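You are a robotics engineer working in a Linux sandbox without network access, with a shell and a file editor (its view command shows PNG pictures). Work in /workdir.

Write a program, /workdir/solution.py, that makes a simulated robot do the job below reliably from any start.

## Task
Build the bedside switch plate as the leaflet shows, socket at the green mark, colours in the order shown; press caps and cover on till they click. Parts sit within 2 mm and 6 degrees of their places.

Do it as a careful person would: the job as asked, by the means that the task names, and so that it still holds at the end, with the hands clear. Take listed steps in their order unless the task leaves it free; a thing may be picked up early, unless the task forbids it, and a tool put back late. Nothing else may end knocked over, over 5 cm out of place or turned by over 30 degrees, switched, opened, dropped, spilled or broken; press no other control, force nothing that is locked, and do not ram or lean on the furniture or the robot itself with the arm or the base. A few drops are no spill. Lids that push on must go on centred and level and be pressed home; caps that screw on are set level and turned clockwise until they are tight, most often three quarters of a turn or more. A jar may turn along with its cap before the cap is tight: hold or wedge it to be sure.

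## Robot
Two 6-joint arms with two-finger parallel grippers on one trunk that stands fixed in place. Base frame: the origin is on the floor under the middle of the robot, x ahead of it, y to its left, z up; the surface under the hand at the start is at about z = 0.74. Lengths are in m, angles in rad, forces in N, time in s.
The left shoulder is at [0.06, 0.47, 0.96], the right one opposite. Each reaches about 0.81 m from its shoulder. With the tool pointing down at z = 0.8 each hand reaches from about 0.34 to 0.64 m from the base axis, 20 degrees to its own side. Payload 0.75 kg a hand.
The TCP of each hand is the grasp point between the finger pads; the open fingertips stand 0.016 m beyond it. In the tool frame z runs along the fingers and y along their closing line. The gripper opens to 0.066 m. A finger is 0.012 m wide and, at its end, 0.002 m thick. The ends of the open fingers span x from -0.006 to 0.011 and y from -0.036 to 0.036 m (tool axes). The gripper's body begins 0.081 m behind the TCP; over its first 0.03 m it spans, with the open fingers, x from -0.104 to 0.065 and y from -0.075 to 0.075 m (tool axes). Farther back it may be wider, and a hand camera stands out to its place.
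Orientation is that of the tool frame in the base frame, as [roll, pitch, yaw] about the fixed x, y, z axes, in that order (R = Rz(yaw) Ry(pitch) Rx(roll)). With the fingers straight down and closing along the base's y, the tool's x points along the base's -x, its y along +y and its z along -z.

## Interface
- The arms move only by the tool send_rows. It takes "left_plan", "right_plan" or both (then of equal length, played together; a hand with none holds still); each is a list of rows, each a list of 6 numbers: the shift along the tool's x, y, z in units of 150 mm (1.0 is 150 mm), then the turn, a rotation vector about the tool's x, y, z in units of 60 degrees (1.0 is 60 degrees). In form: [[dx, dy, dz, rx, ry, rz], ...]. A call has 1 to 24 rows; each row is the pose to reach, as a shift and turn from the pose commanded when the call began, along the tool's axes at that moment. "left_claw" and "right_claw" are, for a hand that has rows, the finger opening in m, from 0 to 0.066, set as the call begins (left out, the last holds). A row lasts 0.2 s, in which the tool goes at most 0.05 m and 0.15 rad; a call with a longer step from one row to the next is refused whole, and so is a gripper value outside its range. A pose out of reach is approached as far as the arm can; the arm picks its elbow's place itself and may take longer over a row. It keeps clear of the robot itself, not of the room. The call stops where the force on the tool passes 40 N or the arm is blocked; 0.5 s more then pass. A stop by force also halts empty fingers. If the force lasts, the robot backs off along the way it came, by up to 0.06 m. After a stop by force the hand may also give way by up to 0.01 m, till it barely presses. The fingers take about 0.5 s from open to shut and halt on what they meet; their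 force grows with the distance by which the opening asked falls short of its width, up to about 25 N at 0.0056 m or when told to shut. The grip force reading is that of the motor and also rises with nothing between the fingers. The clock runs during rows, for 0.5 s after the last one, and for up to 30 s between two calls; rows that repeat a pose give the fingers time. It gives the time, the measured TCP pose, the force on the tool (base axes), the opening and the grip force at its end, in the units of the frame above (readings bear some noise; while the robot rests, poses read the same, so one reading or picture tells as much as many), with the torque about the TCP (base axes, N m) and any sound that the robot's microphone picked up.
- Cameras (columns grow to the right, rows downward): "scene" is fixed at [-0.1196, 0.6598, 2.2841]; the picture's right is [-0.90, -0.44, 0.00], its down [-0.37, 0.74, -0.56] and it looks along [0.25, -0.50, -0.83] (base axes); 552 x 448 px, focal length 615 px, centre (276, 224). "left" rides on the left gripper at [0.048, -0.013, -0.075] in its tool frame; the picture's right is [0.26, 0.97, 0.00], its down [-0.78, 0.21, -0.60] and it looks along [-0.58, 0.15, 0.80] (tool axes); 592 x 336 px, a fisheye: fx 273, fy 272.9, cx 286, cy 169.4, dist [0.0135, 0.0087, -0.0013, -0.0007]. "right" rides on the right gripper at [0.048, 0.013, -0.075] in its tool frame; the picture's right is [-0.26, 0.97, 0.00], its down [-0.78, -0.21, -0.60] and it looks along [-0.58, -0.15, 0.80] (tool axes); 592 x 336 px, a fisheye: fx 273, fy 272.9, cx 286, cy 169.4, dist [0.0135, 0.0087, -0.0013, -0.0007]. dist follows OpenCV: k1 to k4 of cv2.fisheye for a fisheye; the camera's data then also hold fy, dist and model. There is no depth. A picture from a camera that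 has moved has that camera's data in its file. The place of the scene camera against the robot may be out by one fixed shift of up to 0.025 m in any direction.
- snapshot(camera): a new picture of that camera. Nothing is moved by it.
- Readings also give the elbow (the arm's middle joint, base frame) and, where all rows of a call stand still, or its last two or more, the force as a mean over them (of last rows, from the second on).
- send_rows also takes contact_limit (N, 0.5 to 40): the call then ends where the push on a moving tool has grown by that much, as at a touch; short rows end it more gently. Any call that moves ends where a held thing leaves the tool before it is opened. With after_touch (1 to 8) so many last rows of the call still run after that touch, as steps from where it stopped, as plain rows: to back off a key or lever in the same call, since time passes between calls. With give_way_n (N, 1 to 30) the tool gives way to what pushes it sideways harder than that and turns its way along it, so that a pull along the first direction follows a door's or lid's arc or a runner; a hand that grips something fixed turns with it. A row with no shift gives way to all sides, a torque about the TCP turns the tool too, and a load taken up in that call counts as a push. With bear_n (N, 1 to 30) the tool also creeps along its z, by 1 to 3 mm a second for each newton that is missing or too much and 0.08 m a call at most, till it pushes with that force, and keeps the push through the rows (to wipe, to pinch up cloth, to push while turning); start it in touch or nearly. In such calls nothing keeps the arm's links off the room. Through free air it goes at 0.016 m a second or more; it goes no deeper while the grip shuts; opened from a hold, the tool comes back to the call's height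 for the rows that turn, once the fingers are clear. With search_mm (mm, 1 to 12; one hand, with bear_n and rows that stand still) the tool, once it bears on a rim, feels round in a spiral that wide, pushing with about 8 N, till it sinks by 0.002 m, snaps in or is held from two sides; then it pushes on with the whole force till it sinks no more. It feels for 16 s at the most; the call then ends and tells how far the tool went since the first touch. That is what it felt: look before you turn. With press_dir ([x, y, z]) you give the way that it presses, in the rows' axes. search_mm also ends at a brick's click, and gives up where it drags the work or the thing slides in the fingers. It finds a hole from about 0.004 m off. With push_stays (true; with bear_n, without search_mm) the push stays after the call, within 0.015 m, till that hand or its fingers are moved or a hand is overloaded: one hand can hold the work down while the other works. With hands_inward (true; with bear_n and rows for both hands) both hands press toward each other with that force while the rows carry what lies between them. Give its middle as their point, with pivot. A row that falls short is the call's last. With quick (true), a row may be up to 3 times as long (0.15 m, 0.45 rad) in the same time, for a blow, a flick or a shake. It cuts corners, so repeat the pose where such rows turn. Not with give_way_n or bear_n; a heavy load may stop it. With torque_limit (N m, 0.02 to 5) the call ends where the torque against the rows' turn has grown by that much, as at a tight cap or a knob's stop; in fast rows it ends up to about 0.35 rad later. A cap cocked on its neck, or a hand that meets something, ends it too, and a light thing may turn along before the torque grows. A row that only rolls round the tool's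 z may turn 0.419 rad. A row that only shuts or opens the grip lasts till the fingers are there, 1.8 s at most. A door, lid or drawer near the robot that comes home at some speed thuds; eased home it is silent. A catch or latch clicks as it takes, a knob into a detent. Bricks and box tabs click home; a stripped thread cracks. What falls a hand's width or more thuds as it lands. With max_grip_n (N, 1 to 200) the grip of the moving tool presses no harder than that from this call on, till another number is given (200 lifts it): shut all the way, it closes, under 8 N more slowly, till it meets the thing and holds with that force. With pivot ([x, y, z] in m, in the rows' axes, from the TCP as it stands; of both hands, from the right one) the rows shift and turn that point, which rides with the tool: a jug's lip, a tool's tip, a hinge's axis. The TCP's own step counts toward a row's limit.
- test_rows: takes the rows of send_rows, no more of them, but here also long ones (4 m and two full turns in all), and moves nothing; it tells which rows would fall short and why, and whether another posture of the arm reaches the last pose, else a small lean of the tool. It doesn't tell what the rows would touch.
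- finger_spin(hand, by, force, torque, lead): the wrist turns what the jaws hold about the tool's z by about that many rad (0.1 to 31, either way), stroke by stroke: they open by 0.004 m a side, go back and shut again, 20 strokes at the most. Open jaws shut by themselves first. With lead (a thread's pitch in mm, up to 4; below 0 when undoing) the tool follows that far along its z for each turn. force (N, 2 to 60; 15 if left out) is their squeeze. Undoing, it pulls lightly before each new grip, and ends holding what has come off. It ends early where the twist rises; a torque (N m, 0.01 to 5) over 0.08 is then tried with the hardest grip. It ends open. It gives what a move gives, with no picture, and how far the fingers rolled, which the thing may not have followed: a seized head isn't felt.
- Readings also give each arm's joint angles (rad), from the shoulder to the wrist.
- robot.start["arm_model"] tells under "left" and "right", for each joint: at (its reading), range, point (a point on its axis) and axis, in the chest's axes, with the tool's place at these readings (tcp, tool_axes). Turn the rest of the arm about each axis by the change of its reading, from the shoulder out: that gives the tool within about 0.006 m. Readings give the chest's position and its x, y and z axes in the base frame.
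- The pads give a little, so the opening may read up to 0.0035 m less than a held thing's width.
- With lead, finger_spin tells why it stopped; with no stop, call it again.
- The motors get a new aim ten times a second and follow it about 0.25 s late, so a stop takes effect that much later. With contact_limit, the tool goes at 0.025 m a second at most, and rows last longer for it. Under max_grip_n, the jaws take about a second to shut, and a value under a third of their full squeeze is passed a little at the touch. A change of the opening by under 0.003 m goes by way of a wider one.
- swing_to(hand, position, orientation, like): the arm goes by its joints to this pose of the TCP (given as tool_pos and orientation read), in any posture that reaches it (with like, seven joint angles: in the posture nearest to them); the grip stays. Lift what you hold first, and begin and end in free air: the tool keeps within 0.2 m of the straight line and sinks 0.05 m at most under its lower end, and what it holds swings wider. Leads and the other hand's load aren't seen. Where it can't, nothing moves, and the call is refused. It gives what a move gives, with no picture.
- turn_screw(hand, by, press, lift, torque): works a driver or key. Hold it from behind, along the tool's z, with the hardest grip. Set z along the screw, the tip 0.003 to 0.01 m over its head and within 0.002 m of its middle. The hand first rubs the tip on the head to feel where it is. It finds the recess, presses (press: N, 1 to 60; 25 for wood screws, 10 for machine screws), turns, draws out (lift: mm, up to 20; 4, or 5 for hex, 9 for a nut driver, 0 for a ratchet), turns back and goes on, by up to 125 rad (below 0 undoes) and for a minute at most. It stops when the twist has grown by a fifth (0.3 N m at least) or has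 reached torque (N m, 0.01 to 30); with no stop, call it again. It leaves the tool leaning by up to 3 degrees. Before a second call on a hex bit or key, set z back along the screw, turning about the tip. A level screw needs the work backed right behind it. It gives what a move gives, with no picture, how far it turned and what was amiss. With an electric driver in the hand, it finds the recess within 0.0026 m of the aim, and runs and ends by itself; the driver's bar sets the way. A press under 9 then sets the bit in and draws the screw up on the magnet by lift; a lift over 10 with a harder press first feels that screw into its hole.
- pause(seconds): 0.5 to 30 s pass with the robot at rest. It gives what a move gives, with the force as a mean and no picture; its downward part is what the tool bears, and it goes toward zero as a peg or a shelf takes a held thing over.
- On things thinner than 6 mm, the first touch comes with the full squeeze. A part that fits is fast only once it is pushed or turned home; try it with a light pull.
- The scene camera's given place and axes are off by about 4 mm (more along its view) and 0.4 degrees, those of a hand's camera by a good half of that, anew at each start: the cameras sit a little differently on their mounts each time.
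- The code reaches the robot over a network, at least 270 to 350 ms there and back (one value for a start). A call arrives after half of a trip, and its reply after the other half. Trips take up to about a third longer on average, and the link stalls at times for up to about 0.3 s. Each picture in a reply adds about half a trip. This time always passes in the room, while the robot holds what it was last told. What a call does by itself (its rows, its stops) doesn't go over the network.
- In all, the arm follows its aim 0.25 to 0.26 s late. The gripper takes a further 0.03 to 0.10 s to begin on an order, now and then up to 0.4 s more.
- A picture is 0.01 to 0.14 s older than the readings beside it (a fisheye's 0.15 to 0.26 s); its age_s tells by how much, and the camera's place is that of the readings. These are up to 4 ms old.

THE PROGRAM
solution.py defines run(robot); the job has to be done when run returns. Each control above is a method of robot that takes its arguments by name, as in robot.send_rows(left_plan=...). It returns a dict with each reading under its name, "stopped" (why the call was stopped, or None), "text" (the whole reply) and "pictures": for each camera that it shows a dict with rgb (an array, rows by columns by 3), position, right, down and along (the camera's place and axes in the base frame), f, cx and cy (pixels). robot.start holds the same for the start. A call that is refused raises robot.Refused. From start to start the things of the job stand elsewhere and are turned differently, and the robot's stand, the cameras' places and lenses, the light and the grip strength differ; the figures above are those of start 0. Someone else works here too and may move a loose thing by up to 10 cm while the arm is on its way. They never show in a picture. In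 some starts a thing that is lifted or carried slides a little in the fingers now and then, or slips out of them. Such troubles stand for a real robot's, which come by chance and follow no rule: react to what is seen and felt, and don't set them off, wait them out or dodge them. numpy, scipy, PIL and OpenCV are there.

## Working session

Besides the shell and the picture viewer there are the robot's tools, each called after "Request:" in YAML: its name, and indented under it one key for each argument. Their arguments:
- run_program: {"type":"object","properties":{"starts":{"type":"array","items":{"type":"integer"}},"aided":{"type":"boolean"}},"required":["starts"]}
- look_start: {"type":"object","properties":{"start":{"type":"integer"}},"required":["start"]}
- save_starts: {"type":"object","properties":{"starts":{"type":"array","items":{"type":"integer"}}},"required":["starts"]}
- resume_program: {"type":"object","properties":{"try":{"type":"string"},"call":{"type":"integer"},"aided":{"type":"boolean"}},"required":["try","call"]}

Start 0 reads:
t: 0.0
left_tool_pos: [0.2865, -0.0414, 0.9725]
left_orientation: [3.128, -0.007, 3.14]
left_contact_force: [-0.1, 0.2, 0.6]
left_moment: [0.03, -0.01, 0.01]
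left_opening: 0.066
left_grasp_force: 0.0
left_joint angles: [1.154, 0.892, 0.0, 0.443, 0.002, 1.822, 1.152]
left_elbow: [0.1702, 0.222, 1.1022]
right_tool_pos: [0.3285, -0.388, 1.0101]
right_orientation: [3.141, -0.009, -3.14]
right_contact_force: [-0.6, 0.7, 0.4]
right_moment: [0.03, -0.03, 0.03]
right_opening: 0.066
right_grasp_force: 0.1
right_joint angles: [0.295, -0.236, 0.0, 1.993, 0.002, 1.393, 0.293]
right_elbow: [0.0481, -0.4741, 1.2661]
chest position: [-0.0, -0.0, 0.96]
chest axes: [[1.0, 0.0, 0.0], [0.0, 1.0, 0.0], [0.0, 0.0, 1.0]]
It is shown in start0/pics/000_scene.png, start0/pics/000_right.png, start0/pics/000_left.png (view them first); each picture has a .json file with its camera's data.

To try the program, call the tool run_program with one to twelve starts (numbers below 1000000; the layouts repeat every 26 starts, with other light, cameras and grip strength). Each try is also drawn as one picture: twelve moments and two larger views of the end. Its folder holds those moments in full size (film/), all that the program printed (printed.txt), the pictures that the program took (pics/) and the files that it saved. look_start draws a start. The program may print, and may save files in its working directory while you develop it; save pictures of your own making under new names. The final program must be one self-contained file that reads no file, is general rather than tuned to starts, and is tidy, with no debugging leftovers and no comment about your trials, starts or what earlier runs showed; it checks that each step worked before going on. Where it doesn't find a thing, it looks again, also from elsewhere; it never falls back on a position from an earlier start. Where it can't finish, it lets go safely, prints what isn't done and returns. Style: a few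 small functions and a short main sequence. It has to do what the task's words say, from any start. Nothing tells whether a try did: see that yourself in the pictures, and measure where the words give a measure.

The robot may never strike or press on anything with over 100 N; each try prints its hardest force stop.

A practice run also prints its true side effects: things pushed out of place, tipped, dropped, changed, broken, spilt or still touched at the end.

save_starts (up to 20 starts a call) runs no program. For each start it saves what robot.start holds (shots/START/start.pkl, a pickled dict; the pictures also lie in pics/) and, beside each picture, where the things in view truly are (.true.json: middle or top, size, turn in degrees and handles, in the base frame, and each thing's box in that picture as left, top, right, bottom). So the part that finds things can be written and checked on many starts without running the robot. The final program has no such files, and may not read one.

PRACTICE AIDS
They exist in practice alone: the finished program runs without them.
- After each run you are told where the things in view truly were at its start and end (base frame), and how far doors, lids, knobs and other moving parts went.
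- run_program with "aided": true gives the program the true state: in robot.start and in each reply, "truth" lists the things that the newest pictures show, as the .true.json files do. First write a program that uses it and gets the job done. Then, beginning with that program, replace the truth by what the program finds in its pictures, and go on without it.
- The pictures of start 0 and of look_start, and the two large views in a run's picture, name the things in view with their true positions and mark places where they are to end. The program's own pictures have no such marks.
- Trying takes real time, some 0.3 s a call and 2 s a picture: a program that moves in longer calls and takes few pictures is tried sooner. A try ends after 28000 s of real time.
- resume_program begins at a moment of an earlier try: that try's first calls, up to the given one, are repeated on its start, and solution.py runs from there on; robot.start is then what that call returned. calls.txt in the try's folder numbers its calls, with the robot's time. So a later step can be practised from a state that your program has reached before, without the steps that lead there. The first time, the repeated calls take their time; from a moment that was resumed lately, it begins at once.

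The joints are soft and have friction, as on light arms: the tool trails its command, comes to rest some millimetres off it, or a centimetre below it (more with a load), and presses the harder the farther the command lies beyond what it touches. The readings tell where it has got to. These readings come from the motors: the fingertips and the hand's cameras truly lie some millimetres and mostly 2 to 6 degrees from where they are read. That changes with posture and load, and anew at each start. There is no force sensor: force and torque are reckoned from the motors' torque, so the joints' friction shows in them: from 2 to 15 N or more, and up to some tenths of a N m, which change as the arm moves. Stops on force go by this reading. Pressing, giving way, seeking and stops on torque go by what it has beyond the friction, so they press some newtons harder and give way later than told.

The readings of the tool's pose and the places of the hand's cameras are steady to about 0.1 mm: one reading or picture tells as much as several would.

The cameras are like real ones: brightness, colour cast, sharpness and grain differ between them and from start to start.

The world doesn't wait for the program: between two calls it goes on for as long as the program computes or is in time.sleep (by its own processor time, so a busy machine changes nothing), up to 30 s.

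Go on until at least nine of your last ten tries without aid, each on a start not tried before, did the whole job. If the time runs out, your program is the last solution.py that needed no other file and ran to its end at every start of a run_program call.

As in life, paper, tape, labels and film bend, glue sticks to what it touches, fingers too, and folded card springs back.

```bash
cd /workdir; ls -laR . | head -50; cat start0/pics/*.json
```

```text
.:
total 16
drwxr-xr-x  4 agent agent 4096 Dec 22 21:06 .
drwxr-xr-x 22 root  root  4096 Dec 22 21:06 ..
drwxr-xr-x  2 agent agent 4096 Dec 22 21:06 pics
drwxr-xr-x  3 agent agent 4096 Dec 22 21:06 start0

./pics:
total 8
drwxr-xr-x 2 agent agent 4096 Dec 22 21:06 .
drwxr-xr-x 4 agent agent 4096 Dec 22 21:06 ..

./start0:
total 12
drwxr-xr-x 3 agent agent 4096 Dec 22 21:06 .
drwxr-xr-x 4 agent agent 4096 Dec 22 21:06 ..
drwxr-xr-x 2 agent agent 4096 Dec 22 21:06 pics

./start0/pics:
total 920
drwxr-xr-x 2 agent agent   4096 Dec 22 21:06 .
drwxr-xr-x 3 agent agent   4096 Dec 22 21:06 ..
-rw-r--r-- 1 agent agent    274 Jan  1  1970 000_left.json
-rw-r--r-- 1 agent agent 289060 Jan  1  1970 000_left.png
-rw-r--r-- 1 agent agent    278 Jan  1  1970 000_right.json
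-rw-r--r-- 1 agent agent 280036 Jan  1  1970 000_right.png
-rw-r--r-- 1 agent agent    200 Jan  1  1970 000_scene.json
-rw-r--r-- 1 agent agent 346907 Jan  1  1970 000_scene.png
{"position": [0.2406, -0.0548, 1.0477], "right": [-0.2542, 0.967, 0.0149], "down": [0.7805, 0.1959, 0.5937], "along": [0.5712, 0.1625, -0.8046], "f": 273.0, "cx": 286.0, "cy": 169.4, "fy": 272.9, "dist": [0.0135, 0.0087, -0.0013, -0.0007], "model": "fisheye", "age_s": 0.19}{"position": [0.2818, -0.3757, 1.0854], "right": [0.2546, 0.9671, -0.0036], "down": [0.7811, -0.2033, 0.5903], "along": [0.5701, -0.1531, -0.8072], "f": 273.0, "cx": 286.0, "cy": 169.4, "fy": 272.9, "dist": [0.0135, 0.0087, -0.0013, -0.0007], "model": "fisheye", "age_s": 0.221}{"position": [-0.1196, 0.6598, 2.2841], "right": [-0.8962, -0.4437, 0.0], "down": [-0.3682, 0.7436, -0.5581], "along": [0.2476, -0.5001, -0.8298], "f": 615.4, "cx": 276.0, "cy": 224.0, "age_s": 0.097}
```

View /workdir/start0/pics/000_scene.png

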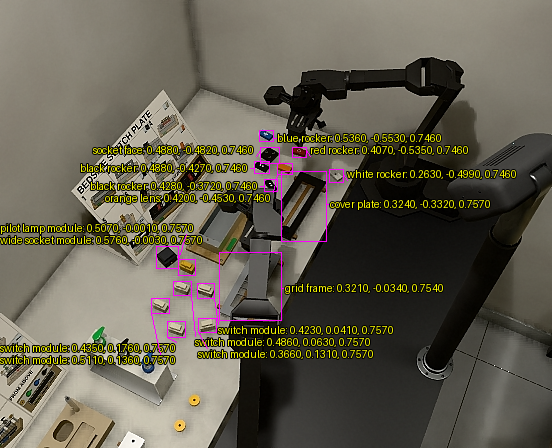

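View /workdir/start0/pics/000_right.png

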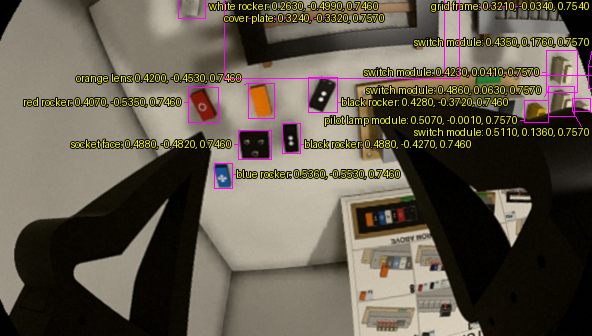

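View /workdir/start0/pics/000_left.png

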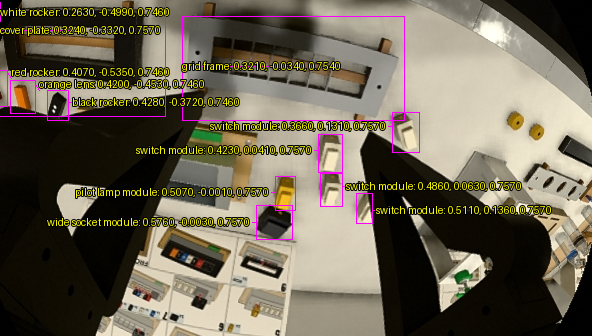

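Request:
save_starts:
  starts: [0,1,2,3,4,5,6,7,8,9,10,11,12,13,14,15,16,17,18,19]

```text
shots/0: start.pkl, pics/000_scene.true.json, pics/000_right.true.json, pics/000_left.true.json
shots/1: start.pkl, pics/000_scene.true.json, pics/000_right.true.json, pics/000_left.true.json
shots/2: start.pkl, pics/000_scene.true.json, pics/000_right.true.json, pics/000_left.true.json
shots/3: start.pkl, pics/000_scene.true.json, pics/000_right.true.json, pics/000_left.true.json
shots/4: start.pkl, pics/000_scene.true.json, pics/000_right.true.json, pics/000_left.true.json
shots/5: start.pkl, pics/000_scene.true.json, pics/000_right.true.json, pics/000_left.true.json
shots/6: start.pkl, pics/000_scene.true.json, pics/000_right.true.json, pics/000_left.true.json
shots/7: start.pkl, pics/000_scene.true.json, pics/000_right.true.json, pics/000_left.true.json
shots/8: start.pkl, pics/000_scene.true.json, pics/000_right.true.json, pics/000_left.true.json
shots/9: start.pkl, pics/000_scene.true.json, pics/000_right.true.json, pics/000_left.true.json
shots/10: start.pkl, pics/000_scene.true.json, pics/000_right.true.json, pics/000_left.true.json
shots/11: start.pkl, pics/000_scene.true.json, pics/000_right.true.json, pics/000_left.true.json
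shots/12: start.pkl, pics/000_scene.true.json, pics/000_right.true.json, pics/000_left.true.json
shots/13: start.pkl, pics/000_scene.true.json, pics/000_right.true.json, pics/000_left.true.json
shots/14: start.pkl, pics/000_scene.true.json, pics/000_right.true.json, pics/000_left.true.json
shots/15: start.pkl, pics/000_scene.true.json, pics/000_right.true.json, pics/000_left.true.json
shots/16: start.pkl, pics/000_scene.true.json, pics/000_right.true.json, pics/000_left.true.json
shots/17: start.pkl, pics/000_scene.true.json, pics/000_right.true.json, pics/000_left.true.json
shots/18: start.pkl, pics/000_scene.true.json, pics/000_right.true.json, pics/000_left.true.json
shots/19: start.pkl, pics/000_scene.true.json, pics/000_right.true.json, pics/000_left.true.json
```

Request:
look_start:
  start: 1

```text
t: 0.0
left_tool_pos: [0.2873, -0.0368, 0.9728]
left_orientation: [3.128, -0.007, 3.14]
left_contact_force: [0.6, -1.9, 0.7]
left_moment: [0.01, -0.01, -0.01]
left_opening: 0.066
left_grasp_force: 0.1
left_joint angles: [1.148, 0.848, 0.0, 0.524, 0.0, 1.785, 1.147]
left_elbow: [0.1681, 0.229, 1.1139]
right_tool_pos: [0.3062, -0.3879, 1.0443]
right_orientation: [-3.138, -0.007, -3.14]
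right_contact_force: [0.2, 0.0, 0.1]
right_moment: [-0.01, 0.01, 0.02]
right_opening: 0.066
right_grasp_force: 0.0
right_joint angles: [0.323, -0.321, 0.0, 1.957, -0.002, 1.515, 0.319]
right_elbow: [0.024, -0.482, 1.263]
chest position: [0.0001, 0.0003, 0.9601]
chest axes: [[1.0, 0.0, 0.0], [0.0, 1.0, 0.0], [0.0, 0.0, 1.0]]
pictures: runs/002_start1/pics/000_scene.png, runs/002_start1/pics/000_right.png, runs/002_start1/pics/000_left.png
```

```bash
cd /workdir; cat shots/0/pics/000_scene.true.json; echo; python3 -c "
import pickle
d=pickle.load(open('shots/0/start.pkl','rb'))
for k,v in d.items():
    if k=='pictures':
        for c,p in v.items(): print(c,{a:(b if a!='rgb' else b.shape) for a,b in p.items()})
    else: print(k,v)
"; nproc; free -g; python3 -c "import cv2,scipy,numpy;print(cv2.__version__,scipy.__version__,numpy.__version__)"; pip list 2>/dev/null
```

```text
{"time_s": 0.0, "things": [{"name": "grid frame", "centre": [0.321, -0.034, 0.754], "size": [0.23, 0.08, 0.005], "yaw": -89.0, "tilt": 0, "foot_top_z": [0.752, 0.757], "box": [219, 252, 281, 320]}, {"name": "wide socket module", "centre": [0.576, -0.003, 0.757], "size": [0.044, 0.044, 0.035], "yaw": -110.0, "tilt": 0, "foot_top_z": [0.74, 0.775], "box": [156, 246, 178, 268]}, {"name": "pilot lamp module", "centre": [0.507, -0.001, 0.757], "size": [0.022, 0.044, 0.035], "yaw": -91.0, "tilt": 0, "foot_top_z": [0.74, 0.775], "box": [178, 259, 195, 275]}, {"name": "switch module", "centre": [0.486, 0.063, 0.757], "size": [0.022, 0.044, 0.035], "yaw": -85.0, "tilt": 0, "foot_top_z": [0.74, 0.775], "box": [173, 281, 191, 295]}, {"name": "switch module", "centre": [0.423, 0.041, 0.757], "size": [0.022, 0.044, 0.035], "yaw": -85.0, "tilt": 0, "foot_top_z": [0.74, 0.775], "box": [197, 283, 214, 298]}, {"name":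 "switch module", "centre": [0.435, 0.176, 0.757], "size": [0.022, 0.044, 0.035], "yaw": -83.0, "tilt": 0, "foot_top_z": [0.74, 0.775], "box": [167, 321, 185, 337]}, {"name": "switch module", "centre": [0.366, 0.131, 0.757], "size": [0.022, 0.044, 0.035], "yaw": -49.0, "tilt": 0, "foot_top_z": [0.74, 0.775], "box": [198, 318, 216, 332]}, {"name": "switch module", "centre": [0.511, 0.136, 0.757], "size": [0.022, 0.044, 0.035], "yaw": -89.0, "tilt": 0, "foot_top_z": [0.74, 0.775], "box": [151, 298, 169, 313]}, {"name": "socket face", "centre": [0.488, -0.482, 0.746], "size": [0.043, 0.044, 0.012], "yaw": -101.0, "tilt": 0, "foot_top_z": [0.74, 0.752], "box": [260, 147, 279, 163]}, {"name": "orange lens", "centre": [0.42, -0.453, 0.746], "size": [0.021, 0.044, 0.012], "yaw": -91.0, "tilt": 0, "foot_top_z": [0.74, 0.752], "box": [277, 163, 292, 174]}, {"name": "red rocker", "centre": [0.407, -0.535, 0.746], "size": [0.021, 0.044, 0.012], "yaw": -84.0, "tilt": 0, "foot_top_z": [0.74, 0.752], "box": [292, 147, 306, 157]}, {"name": "black rocker", "centre": [0.488, -0.427, 0.746], "size": [0.021, 0.044, 0.012], "yaw": -97.0, "tilt": 0, "foot_top_z": [0.74, 0.752], "box": [254, 161, 269, 173]}, {"name": "white rocker", "centre": [0.263, -0.499, 0.746], "size": [0.021, 0.044, 0.012], "yaw": -116.0, "tilt": 0, "foot_top_z": [0.74, 0.752], "box": [329, 169, 343, 182]}, {"name": "blue rocker", "centre": [0.536, -0.553, 0.746], "size": [0.021, 0.044, 0.012], "yaw": -100.0, "tilt": 0, "foot_top_z": [0.74, 0.752], "box": [259, 130, 273, 141]}, {"name": "black rocker", "centre": [0.428, -0.372, 0.746], "size": [0.021, 0.044, 0.012], "yaw": -124.0, "tilt": 0, "foot_top_z": [0.74, 0.752], "box": [264, 179, 277, 191]}, {"name": "cover plate", "centre": [0.324, -0.332, 0.757], "size": [0.24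, 0.09, 0.01], "yaw": -92.0, "tilt": 0, "foot_top_z": [0.752, 0.762], "box": [281, 171, 326, 241]}]}
stopped None
text t: 0.0
left_tool_pos: [0.2865, -0.0414, 0.9725]
left_orientation: [3.128, -0.007, 3.14]
left_contact_force: [-0.1, 0.2, 0.6]
left_moment: [0.03, -0.01, 0.01]
left_opening: 0.066
left_grasp_force: 0.0
left_joint angles: [1.154, 0.892, 0.0, 0.443, 0.002, 1.822, 1.152]
left_elbow: [0.1702, 0.222, 1.1022]
right_tool_pos: [0.3285, -0.388, 1.0101]
right_orientation: [3.141, -0.009, -3.14]
right_contact_force: [-0.6, 0.7, 0.4]
right_moment: [0.03, -0.03, 0.03]
right_opening: 0.066
right_grasp_force: 0.1
right_joint angles: [0.295, -0.236, 0.0, 1.993, 0.002, 1.393, 0.293]
right_elbow: [0.0481, -0.4741, 1.2661]
chest position: [-0.0, -0.0, 0.96]
chest axes: [[1.0, 0.0, 0.0], [0.0, 1.0, 0.0], [0.0, 0.0, 1.0]]
t 0.0
left_tool_pos [0.2865, -0.0414, 0.9725]
left_orientation [3.128, -0.007, 3.14]
left_contact_force [-0.1, 0.2, 0.6]
left_moment [0.03, -0.01, 0.01]
left_opening 0.066
left_grasp_force 0.0
left_joint angles [1.154, 0.892, 0.0, 0.443, 0.002, 1.822, 1.152]
left_elbow [0.1702, 0.222, 1.1022]
right_tool_pos [0.3285, -0.388, 1.0101]
right_orientation [3.141, -0.009, -3.14]
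right_contact_force [-0.6, 0.7, 0.4]
right_moment [0.03, -0.03, 0.03]
right_opening 0.066
right_grasp_force 0.1
right_joint angles [0.295, -0.236, 0.0, 1.993, 0.002, 1.393, 0.293]
right_elbow [0.0481, -0.4741, 1.2661]
chest position [-0.0, -0.0, 0.96]
chest axes [[1.0, 0.0, 0.0], [0.0, 1.0, 0.0], [0.0, 0.0, 1.0]]
scene {'position': array([-0.1196,  0.6598,  2.2841]), 'right': array([-0.8962, -0.4437,  0.    ]), 'down': array([-0.3682,  0.7436, -0.5581]), 'along': array([ 0.2476, -0.5001, -0.8298]), 'f': 615.4, 'cx': 276.0, 'cy': 224.0, 'age_s': 0.097, 'rgb': (448, 552, 3)}
right {'position': array([ 0.2818, -0.3757,  1.0854]), 'right': array([ 0.2546,  0.9671, -0.0036]), 'down': array([ 0.7811, -0.2033,  0.5903]), 'along': array([ 0.5701, -0.1531, -0.8072]), 'f': 273.0, 'cx': 286.0, 'cy': 169.4, 'fy': 272.9, 'dist': array([ 0.0135,  0.0087, -0.0013, -0.0007]), 'model': 'fisheye', 'age_s': 0.221, 'rgb': (336, 592, 3)}
left {'position': array([ 0.2406, -0.0548,  1.0477]), 'right': array([-0.2542,  0.967 ,  0.0149]), 'down': array([0.7805, 0.1959, 0.5937]), 'along': array([ 0.5712,  0.1625, -0.8046]), 'f': 273.0, 'cx': 286.0, 'cy': 169.4, 'fy': 272.9, 'dist': array([ 0.0135,  0.0087, -0.0013, -0.0007]), 'model': 'fisheye', 'age_s': 0.19, 'rgb': (336, 592, 3)}
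arm_model {'left': {'at': [1.15349, 0.89204, 0.0, 0.44279, 0.00122, 1.82282, 1.15104], 'range': [[-3.05433, 3.05433], [-1.81514, 1.22173], [0.0, 0.0], [0.03491, 3.10669], [-3.05433, 3.05433], [-1.8326, 2.19911], [-3.05433, 3.05433]], 'point': [[0.06, 0.47, -0.0481], [0.06, 0.47, 0.0], [0.06, 0.47, 0.0], [0.1698, 0.2224, 0.142], [0.2486, 0.0446, 0.1887], [0.2881, -0.0443, 0.2121], [0.2873, -0.0428, 0.1074]], 'axis': [[0.0, 0.0, -1.0], [0.9142, 0.4054, 0.0], [0.0, 0.0, 0.0], [0.9142, 0.4054, 0.0], [-0.3941, 0.8888, -0.2337], [0.9143, 0.4051, -0.0011], [0.0076, -0.0142, 0.9999]], 'slides': [False, False, False, False, False, False, False], 'tcp': [0.2866, -0.0414, 0.0124], 'tool_axes': [[-1.0, 0.0018, 0.0068], [0.0019, 0.9999, 0.0142], [-0.0068, 0.0142, -0.9999]]}, 'right': {'at': [0.29514, -0.23597, 0.0, 1.99352, 0.00192, 1.39312, 0.29252], 'range': [[-3.05433, 3.05433], [-1.81514, 1.22173], [0.0, 0.0], [0.03491, 3.10669], [-3.05433, 3.05433], [-1.8326, 2.19911], [-3.05433, 3.05433]], 'point': [[0.06, -0.47, -0.048], [0.06, -0.47, 0.0], [0.06, -0.47, 0.0], [0.0483, -0.4736, 0.3056], [0.2363, -0.4164, 0.2685], [0.3303, -0.3878, 0.2499], [0.3294, -0.3879, 0.1452]], 'axis': [[0.0, 0.0, 1.0], [-0.2909, 0.9568, 0.0], [0.0, 0.0, 0.0], [-0.2909, 0.9568, 0.0], [0.9401, 0.2858, -0.1857], [-0.2905, 0.9569, 0.0019], [-0.0092, -0.0008, -1.0]], 'slides': [False, False, False, False, False, False, False], 'tcp': [0.3286, -0.388, 0.0502], 'tool_axes': [[-1.0, -0.0016, 0.0084], [-0.0016, 1.0, -0.0008], [-0.0084, -0.0008, -1.0]]}}
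2
               total        used        free      shared  buff/cache   available
Mem:               3           0           3           0           0           3
Swap:              0           0           0
4.12.0 1.16.1 2.3.5
```

View /workdir/runs/002_start1/pics/000_scene.png

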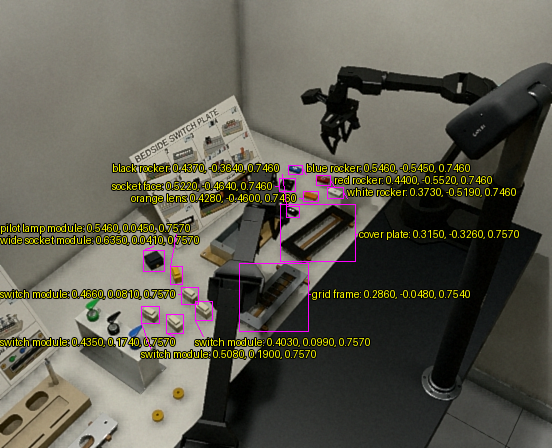

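```bash
cd /workdir; mkdir -p tmp; cat > tmp/lay.py <<'E'
import pickle,json,numpy as np,cv2,sys
for s in range(20):
    T={}
    for c in ['scene','left','right']:
        for t in json.load(open(f'shots/{s}/pics/000_{c}.true.json'))['things']:
            T[(t['name'],tuple(t['centre']))]=t
    print(s, ' | '.join(f"{t['name'][:9]} {t['centre'][0]:.2f},{t['centre'][1]:.2f},{t['yaw']:.0f}" for t in T.values()))
ims=[]
for s in range(6):
    d=pickle.load(open(f'shots/{s}/start.pkl','rb'))
    ims.append(d['pictures']['scene']['rgb'][:,:,::-1])
cv2.imwrite('tmp/a.png',np.vstack([np.hstack(ims[:3]),np.hstack(ims[3:])]))
d=pickle.load(open(f'shots/0/start.pkl','rb'))
cv2.imwrite('tmp/b.png',np.vstack([cv2.resize(d['pictures'][c]['rgb'][::-1,::-1,::-1],None,fx=2.4,fy=2.4,interpolation=cv2.INTER_CUBIC) for c in ['left','right']]))
E
python3 tmp/lay.py
```

```text
0 grid fram 0.32,-0.03,-89 | wide sock 0.58,-0.00,-110 | pilot lam 0.51,-0.00,-91 | switch mo 0.49,0.06,-85 | switch mo 0.42,0.04,-85 | switch mo 0.43,0.18,-83 | switch mo 0.37,0.13,-49 | switch mo 0.51,0.14,-89 | socket fa 0.49,-0.48,-101 | orange le 0.42,-0.45,-91 | red rocke 0.41,-0.54,-84 | black roc 0.49,-0.43,-97 | white roc 0.26,-0.50,-116 | blue rock 0.54,-0.55,-100 | black roc 0.43,-0.37,-124 | cover pla 0.32,-0.33,-92
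1 grid fram 0.29,-0.05,-90 | wide sock 0.64,0.04,-108 | pilot lam 0.55,0.04,-122 | switch mo 0.42,-0.01,-72 | switch mo 0.47,0.08,-94 | switch mo 0.40,0.10,-95 | switch mo 0.43,0.17,-99 | switch mo 0.51,0.19,-88 | socket fa 0.52,-0.46,-73 | orange le 0.43,-0.46,-81 | red rocke 0.44,-0.55,-78 | black roc 0.51,-0.40,-80 | white roc 0.37,-0.52,-90 | blue rock 0.55,-0.55,-83 | black roc 0.44,-0.36,-92 | cover pla 0.32,-0.33,-99
2 grid fram 0.31,-0.07,-87 | wide sock 0.51,0.10,-92 | pilot lam 0.49,0.04,-51 | switch mo 0.42,-0.03,-79 | switch mo 0.41,0.06,-83 | switch mo 0.41,0.15,-106 | switch mo 0.35,0.15,-81 | switch mo 0.61,0.17,-84 | socket fa 0.60,-0.48,-110 | orange le 0.45,-0.45,-65 | red rocke 0.53,-0.50,-85 | black roc 0.52,-0.38,-104 | white roc 0.40,-0.53,-118 | blue rock 0.52,-0.59,-98 | black roc 0.41,-0.37,-95 | cover pla 0.31,-0.34,-93
3 grid fram 0.35,-0.03,-83 | wide sock 0.65,0.04,-100 | pilot lam 0.57,0.03,-66 | switch mo 0.47,0.02,-97 | switch mo 0.57,0.09,-104 | switch mo 0.49,0.12,-64 | switch mo 0.42,0.16,-90 | switch mo 0.54,0.18,-88 | socket fa 0.55,-0.47,-67 | orange le 0.45,-0.44,-81 | red rocke 0.42,-0.54,-86 | black roc 0.56,-0.37,-86 | white roc 0.33,-0.48,-83 | blue rock 0.52,-0.57,-110 | black roc 0.45,-0.40,-90 | cover pla 0.34,-0.33,-93
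4 grid fram 0.29,-0.03,-92 | wide sock 0.52,0.07,-88 | pilot lam 0.51,-0.00,-89 | switch mo 0.43,0.01,-70 | switch mo 0.39,0.07,-96 | switch mo 0.45,0.11,-95 | switch mo 0.39,0.17,-54 | switch mo 0.62,0.03,-64 | socket fa 0.53,-0.48,-90 | orange le 0.43,-0.44,-63 | red rocke 0.43,-0.49,-90 | black roc 0.49,-0.38,-111 | white roc 0.30,-0.49,-88 | blue rock 0.45,-0.55,-104 | black roc 0.43,-0.35,-94 | cover pla 0.32,-0.31,-97
5 grid fram 0.32,-0.05,-86 | wide sock 0.51,0.09,-86 | pilot lam 0.51,-0.00,-83 | switch mo 0.44,0.02,-100 | switch mo 0.43,0.07,-97 | switch mo 0.41,0.14,-112 | switch mo 0.34,0.17,-77 | switch mo 0.50,0.20,-77 | socket fa 0.60,-0.42,-67 | orange le 0.42,-0.44,-96 | red rocke 0.43,-0.51,-82 | black roc 0.49,-0.43,-115 | white roc 0.31,-0.50,-84 | blue rock 0.64,-0.54,-82 | black roc 0.45,-0.38,-96 | cover pla 0.31,-0.32,-85
6 grid fram 0.31,-0.03,-96 | wide sock 0.57,0.08,-75 | pilot lam 0.52,-0.00,-84 | switch mo 0.43,0.02,-102 | switch mo 0.41,0.08,-124 | switch mo 0.50,0.10,-74 | switch mo 0.39,0.17,-76 | switch mo 0.47,0.17,-117 | socket fa 0.50,-0.48,-88 | orange le 0.46,-0.43,-95 | red rocke 0.43,-0.56,-104 | black roc 0.50,-0.39,-90 | white roc 0.40,-0.49,-85 | blue rock 0.64,-0.48,-107 | black roc 0.42,-0.39,-94 | cover pla 0.32,-0.34,-91
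7 grid fram 0.29,-0.03,-90 | wide sock 0.57,0.06,-102 | pilot lam 0.51,-0.02,-76 | switch mo 0.40,0.01,-117 | switch mo 0.47,0.07,-124 | switch mo 0.45,0.15,-92 | switch mo 0.37,0.14,-108 | switch mo 0.61,0.12,-103 | socket fa 0.52,-0.45,-104 | orange le 0.45,-0.45,-116 | red rocke 0.45,-0.54,-109 | black roc 0.56,-0.38,-79 | white roc 0.35,-0.51,-114 | blue rock 0.61,-0.50,-121 | black roc 0.45,-0.38,-77 | cover pla 0.30,-0.35,-93
8 grid fram 0.28,-0.05,-91 | wide sock 0.50,0.08,-93 | pilot lam 0.52,0.00,-87 | switch mo 0.44,-0.01,-114 | switch mo 0.43,0.06,-101 | switch mo 0.43,0.11,-96 | switch mo 0.35,0.14,-62 | switch mo 0.61,0.12,-71 | socket fa 0.61,-0.43,-75 | orange le 0.53,-0.50,-82 | red rocke 0.39,-0.55,-103 | black roc 0.51,-0.44,-64 | white roc 0.44,-0.48,-108 | blue rock 0.57,-0.56,-121 | black roc 0.50,-0.37,-74 | cover pla 0.32,-0.31,-94
9 grid fram 0.30,-0.03,-83 | wide sock 0.63,-0.01,-116 | pilot lam 0.55,-0.01,-83 | switch mo 0.42,-0.00,-85 | switch mo 0.42,0.08,-66 | switch mo 0.43,0.17,-121 | switch mo 0.31,0.15,-74 | switch mo 0.63,0.14,-102 | socket fa 0.52,-0.47,-67 | orange le 0.41,-0.47,-79 | red rocke 0.45,-0.56,-76 | black roc 0.54,-0.41,-95 | white roc 0.27,-0.50,-92 | blue rock 0.38,-0.53,-120 | black roc 0.44,-0.36,-103 | cover pla 0.31,-0.32,-88
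10 grid fram 0.31,-0.08,-80 | wide sock 0.52,0.08,-96 | pilot lam 0.46,0.06,-101 | switch mo 0.44,0.01,-78 | switch mo 0.37,0.07,-111 | switch mo 0.30,0.07,-94 | switch mo 0.42,0.19,-92 | switch mo 0.61,0.04,-120 | socket fa 0.50,-0.46,-98 | orange le 0.43,-0.43,-83 | red rocke 0.41,-0.50,-119 | black roc 0.50,-0.37,-98 | white roc 0.32,-0.51,-90 | blue rock 0.60,-0.57,-84 | black roc 0.41,-0.39,-89 | cover pla 0.30,-0.34,-87
11 grid fram 0.31,-0.08,-81 | wide sock 0.58,0.04,-84 | pilot lam 0.50,-0.02,-83 | switch mo 0.43,-0.01,-88 | switch mo 0.48,0.07,-75 | switch mo 0.44,0.16,-72 | switch mo 0.37,0.14,-114 | switch mo 0.64,0.12,-57 | socket fa 0.58,-0.49,-110 | orange le 0.49,-0.45,-53 | red rocke 0.40,-0.53,-86 | black roc 0.53,-0.39,-61 | white roc 0.26,-0.51,-86 | blue rock 0.49,-0.54,-103 | black roc 0.42,-0.40,-122 | cover pla 0.32,-0.35,-90
12 grid fram 0.36,-0.06,-78 | wide sock 0.55,0.09,-76 | pilot lam 0.57,-0.00,-105 | switch mo 0.47,0.02,-99 | switch mo 0.47,0.08,-106 | switch mo 0.49,0.18,-107 | switch mo 0.32,0.14,-62 | switch mo 0.56,0.16,-109 | socket fa 0.66,-0.37,-102 | orange le 0.52,-0.46,-87 | red rocke 0.43,-0.54,-98 | black roc 0.55,-0.42,-87 | white roc 0.31,-0.49,-57 | blue rock 0.62,-0.47,-107 | black roc 0.48,-0.39,-112 | cover pla 0.37,-0.32,-92
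13 grid fram 0.29,-0.03,-93 | wide sock 0.54,0.10,-106 | pilot lam 0.53,0.01,-80 | switch mo 0.45,-0.00,-112 | switch mo 0.43,0.06,-103 | switch mo 0.39,0.17,-68 | switch mo 0.32,0.14,-101 | switch mo 0.46,0.21,-76 | socket fa 0.51,-0.47,-92 | orange le 0.41,-0.46,-73 | red rocke 0.44,-0.54,-100 | black roc 0.51,-0.39,-124 | white roc 0.32,-0.50,-63 | blue rock 0.46,-0.58,-98 | black roc 0.42,-0.39,-88 | cover pla 0.31,-0.32,-89
14 grid fram 0.31,-0.03,-101 | wide sock 0.63,0.07,-91 | pilot lam 0.60,-0.02,-76 | switch mo 0.51,0.06,-95 | switch mo 0.43,-0.01,-99 | switch mo 0.41,0.12,-70 | switch mo 0.32,0.15,-125 | switch mo 0.41,0.18,-48 | socket fa 0.52,-0.48,-89 | orange le 0.41,-0.43,-85 | red rocke 0.43,-0.51,-78 | black roc 0.49,-0.36,-79 | white roc 0.30,-0.48,-116 | blue rock 0.60,-0.56,-75 | black roc 0.42,-0.37,-78 | cover pla 0.30,-0.31,-94
15 grid fram 0.29,-0.07,-96 | wide sock 0.60,0.11,-99 | pilot lam 0.53,-0.00,-93 | switch mo 0.44,-0.02,-101 | switch mo 0.39,0.07,-84 | switch mo 0.43,0.14,-72 | switch mo 0.40,0.19,-92 | switch mo 0.51,0.13,-98 | socket fa 0.61,-0.49,-94 | orange le 0.53,-0.47,-83 | red rocke 0.42,-0.53,-81 | black roc 0.54,-0.39,-82 | white roc 0.42,-0.46,-70 | blue rock 0.53,-0.52,-108 | black roc 0.43,-0.38,-72 | cover pla 0.32,-0.35,-93
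16 grid fram 0.32,-0.08,-87 | wide sock 0.53,0.07,-105 | pilot lam 0.54,-0.01,-102 | switch mo 0.45,-0.02,-99 | switch mo 0.43,0.02,-82 | switch mo 0.42,0.17,-75 | switch mo 0.30,0.14,-66 | switch mo 0.50,0.16,-69 | socket fa 0.50,-0.45,-80 | orange le 0.43,-0.44,-77 | red rocke 0.42,-0.49,-63 | black roc 0.50,-0.37,-87 | white roc 0.33,-0.50,-79 | blue rock 0.50,-0.59,-92 | black roc 0.42,-0.39,-74 | cover pla 0.31,-0.34,-89
17 grid fram 0.30,-0.06,-91 | wide sock 0.58,0.11,-65 | pilot lam 0.51,0.00,-115 | switch mo 0.40,-0.03,-67 | switch mo 0.49,0.12,-106 | switch mo 0.44,0.06,-120 | switch mo 0.41,0.16,-108 | switch mo 0.48,0.16,-82 | socket fa 0.54,-0.47,-73 | orange le 0.42,-0.44,-69 | red rocke 0.47,-0.49,-112 | black roc 0.54,-0.40,-76 | white roc 0.29,-0.48,-92 | blue rock 0.38,-0.52,-84 | black roc 0.48,-0.36,-91 | cover pla 0.31,-0.33,-84
18 grid fram 0.30,-0.06,-89 | wide sock 0.57,0.06,-90 | pilot lam 0.47,-0.00,-73 | switch mo 0.40,-0.01,-97 | switch mo 0.48,0.07,-93 | switch mo 0.43,0.12,-85 | switch mo 0.32,0.12,-66 | switch mo 0.54,0.19,-101 | socket fa 0.53,-0.48,-67 | orange le 0.46,-0.45,-76 | red rocke 0.42,-0.56,-85 | black roc 0.50,-0.40,-103 | white roc 0.43,-0.51,-61 | blue rock 0.56,-0.55,-85 | black roc 0.42,-0.39,-70 | cover pla 0.30,-0.32,-96
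19 grid fram 0.31,-0.07,-81 | wide sock 0.53,0.08,-78 | pilot lam 0.54,-0.01,-100 | switch mo 0.45,-0.00,-100 | switch mo 0.45,0.06,-87 | switch mo 0.45,0.17,-106 | switch mo 0.33,0.14,-105 | switch mo 0.65,0.13,-119 | socket fa 0.56,-0.47,-98 | orange le 0.49,-0.46,-50 | red rocke 0.40,-0.55,-67 | black roc 0.51,-0.40,-75 | white roc 0.34,-0.49,-74 | blue rock 0.53,-0.56,-91 | black roc 0.44,-0.36,-104 | cover pla 0.32,-0.34,-94
```

View /workdir/tmp/a.png

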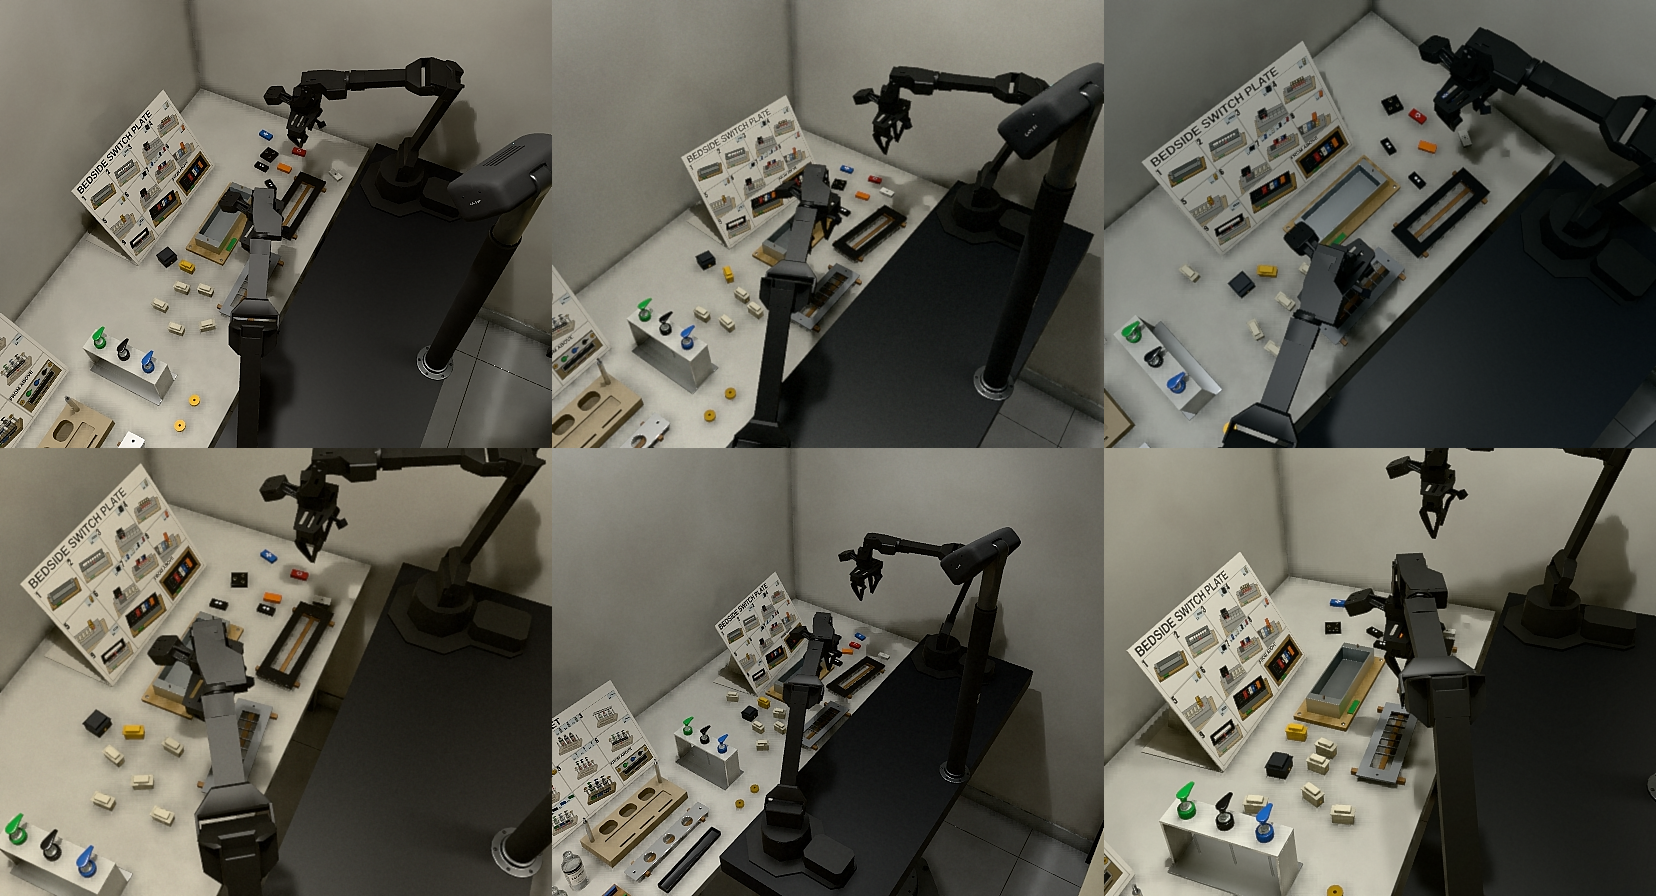

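View /workdir/tmp/b.png

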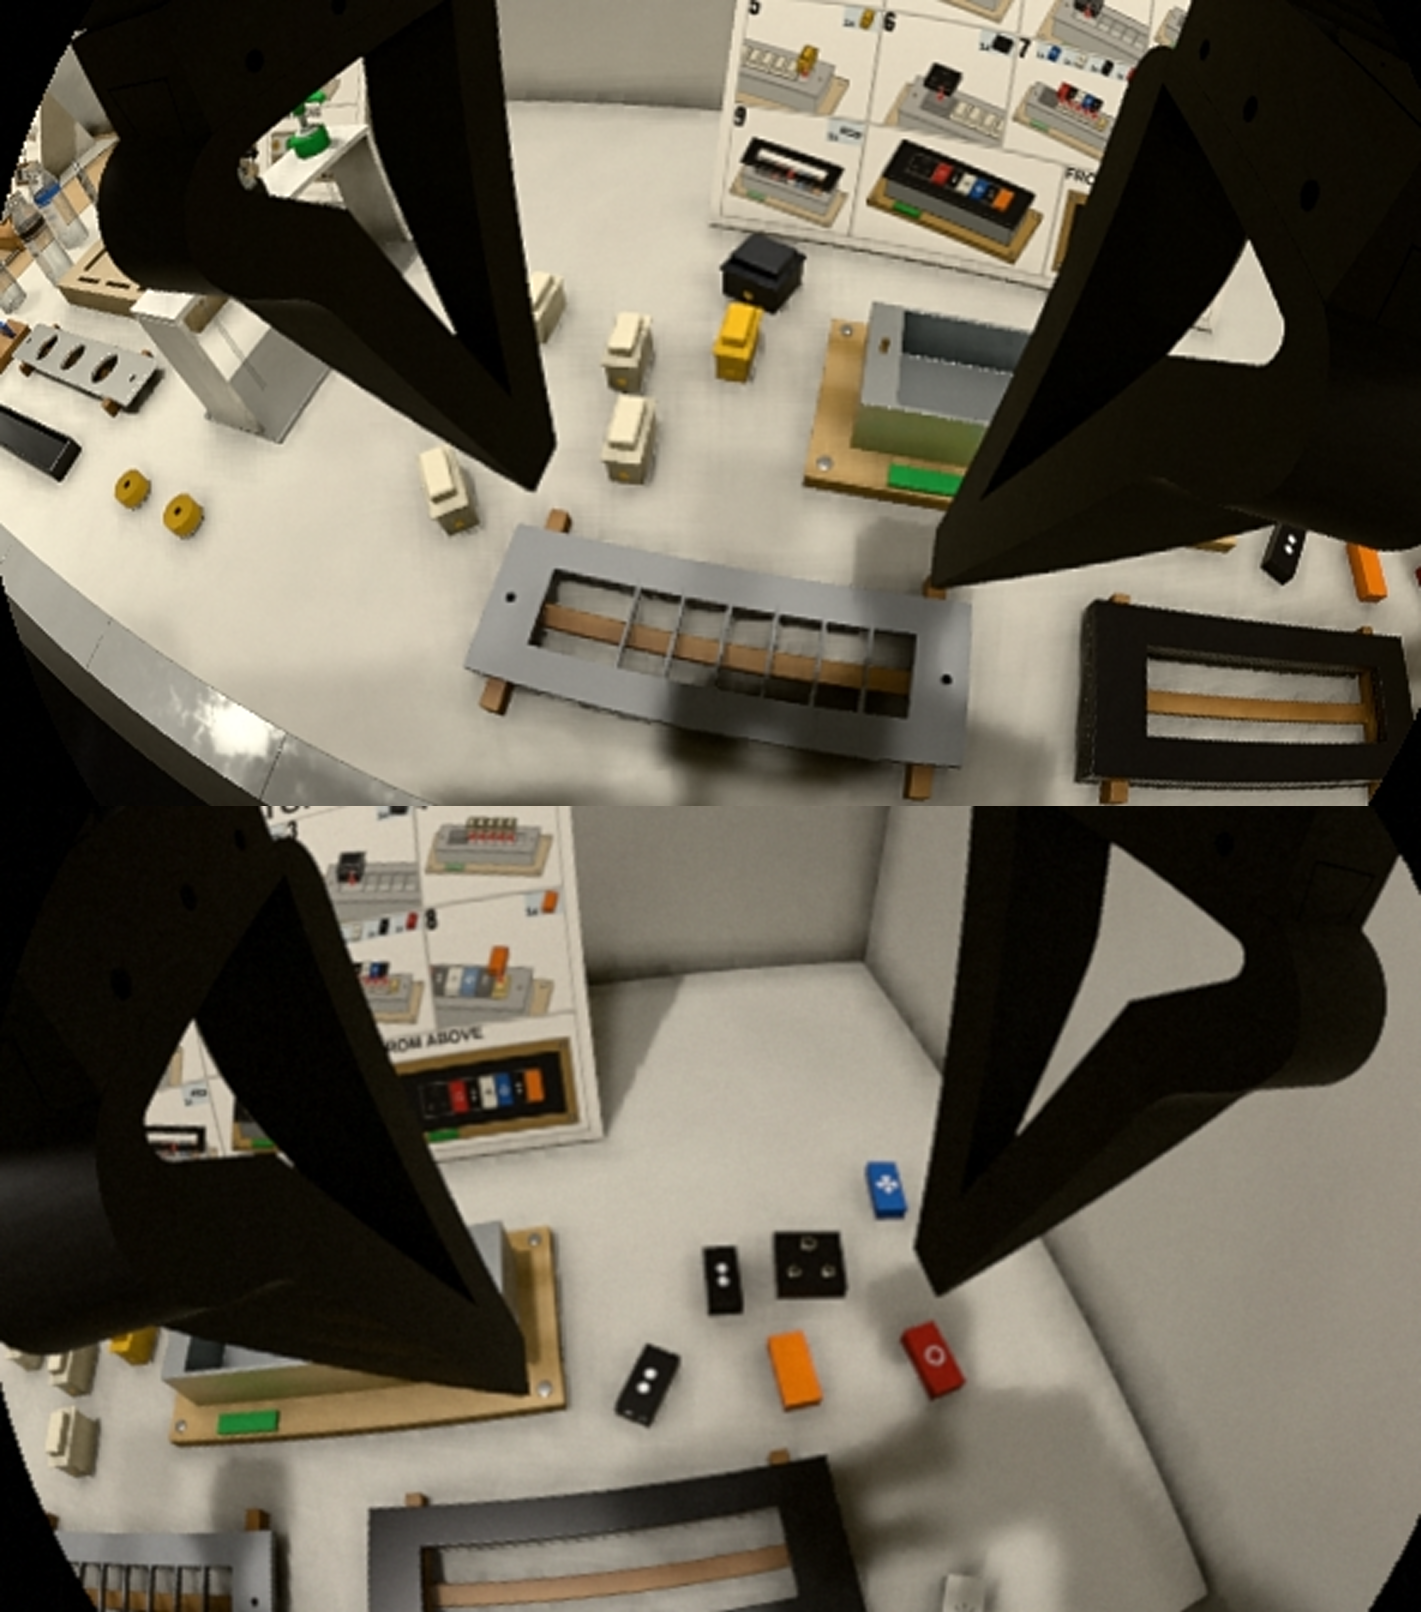

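```bash
cd /workdir; mkdir -p dev; cat > dev/lib0.py <<'E'
import numpy as np, cv2, pickle, time
from scipy.spatial.transform import Rotation as Rot
np.set_printoptions(precision=4, suppress=True, linewidth=200)
DOWN = np.diag([-1., 1., -1.])
def Rz(a): return Rot.from_euler('z', a).as_matrix()
def Ry(a): return Rot.from_euler('y', a).as_matrix()
def Rx(a): return Rot.from_euler('x', a).as_matrix()
D = np.radians
class Arm:
    def __init__(s, robot, side):
        s.robot, s.side = robot, side
        s.read(robot.start)
        s.cp, s.cR = s.p.copy(), s.R.copy()
    def read(s, r):
        s.r = r
        s.p = np.array(r[s.side + '_tool_pos'])
        s.R = Rot.from_euler('xyz', r[s.side + '_orientation']).as_matrix()
        s.f = np.array(r[s.side + '_contact_force'])
        s.open = r[s.side + '_opening']
    def go(s, p, R=None, claw=None, step=0.04, hold=0, **kw):
        p = np.array(p, float); R = s.cR if R is None else R
        d = s.cR.T @ (p - s.cp); w = Rot.from_matrix(s.cR.T @ R).as_rotvec()
        n = int(max(1, np.ceil(np.linalg.norm(d) / step), np.ceil(np.linalg.norm(w) / 0.14)))
        rows = [list(d * i / n / 0.15) + list(w * i / n / D(60)) for i in range(1, n + 1)]
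        rows += [rows[-1]] * hold
        kw[s.side + '_plan'] = rows
        if claw is not None: kw[s.side + '_claw'] = claw
        r = s.robot.send_rows(**kw)
        s.cp, s.cR = p, R
        s.read(r)
        print(s.side, 'go', p, 'err mm', (s.p - p) * 1e3, 'deg', np.degrees(Rot.from_matrix(s.R @ R.T).as_rotvec()), 'f', s.f, 'open', s.open, r['stopped'], 't', r['t'], list(r['pictures']))
        return r
LOG = []
def snap(robot, cam, tag=''):
    r = robot.snapshot(camera=cam)
    LOG.append((tag, cam, r))
    pickle.dump(LOG, open('log.pkl', 'wb'))
    return r
E
cat > dev/e1.py <<'E'
def run(robot):
    L, R = Arm(robot, 'left'), Arm(robot, 'right')
    print([a for a in dir(robot) if not a.startswith('_')])
    r = L.go([0.35, 0.2, 0.98], DOWN)
    print(r['text'])
    r = R.go([0.5, -0.2, 1.0], Ry(D(-20)) @ DOWN)
    r = snap(robot, 'right'); print(r.keys(), r['text'])
    snap(robot, 'scene')
    for y in (-0.08, -0.17, -0.26):
        for z, x in ((0.98, 0.62), (0.88, 0.57)):
            R.go([x, y, z], Rz(D(10)) @ Ry(D(-20)) @ DOWN)
            snap(robot, 'right')
    R.go([0.45, -0.18, 0.92], Ry(D(20)) @ DOWN)
    snap(robot, 'right')
    R.go([0.45, -0.26, 0.84], DOWN)
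    snap(robot, 'right')
    R.go([0.40, -0.45, 0.9], DOWN)
    R.go([0.45, -0.45, 0.80], DOWN)
    snap(robot, 'right')
    R.go([0.35, -0.38, 0.82], DOWN)
    snap(robot, 'right')
    L.go([0.45, 0.04, 0.83], DOWN)
    snap(robot, 'left')
    L.go([0.45, 0.04, 0.83], Rz(D(-60))@DOWN)
    snap(robot, 'left')
    L.go([0.33, 0.0, 0.82], DOWN)
    snap(robot, 'left')
E
cat dev/lib0.py dev/e1.py > solution.py
```

```text
(no output)
```

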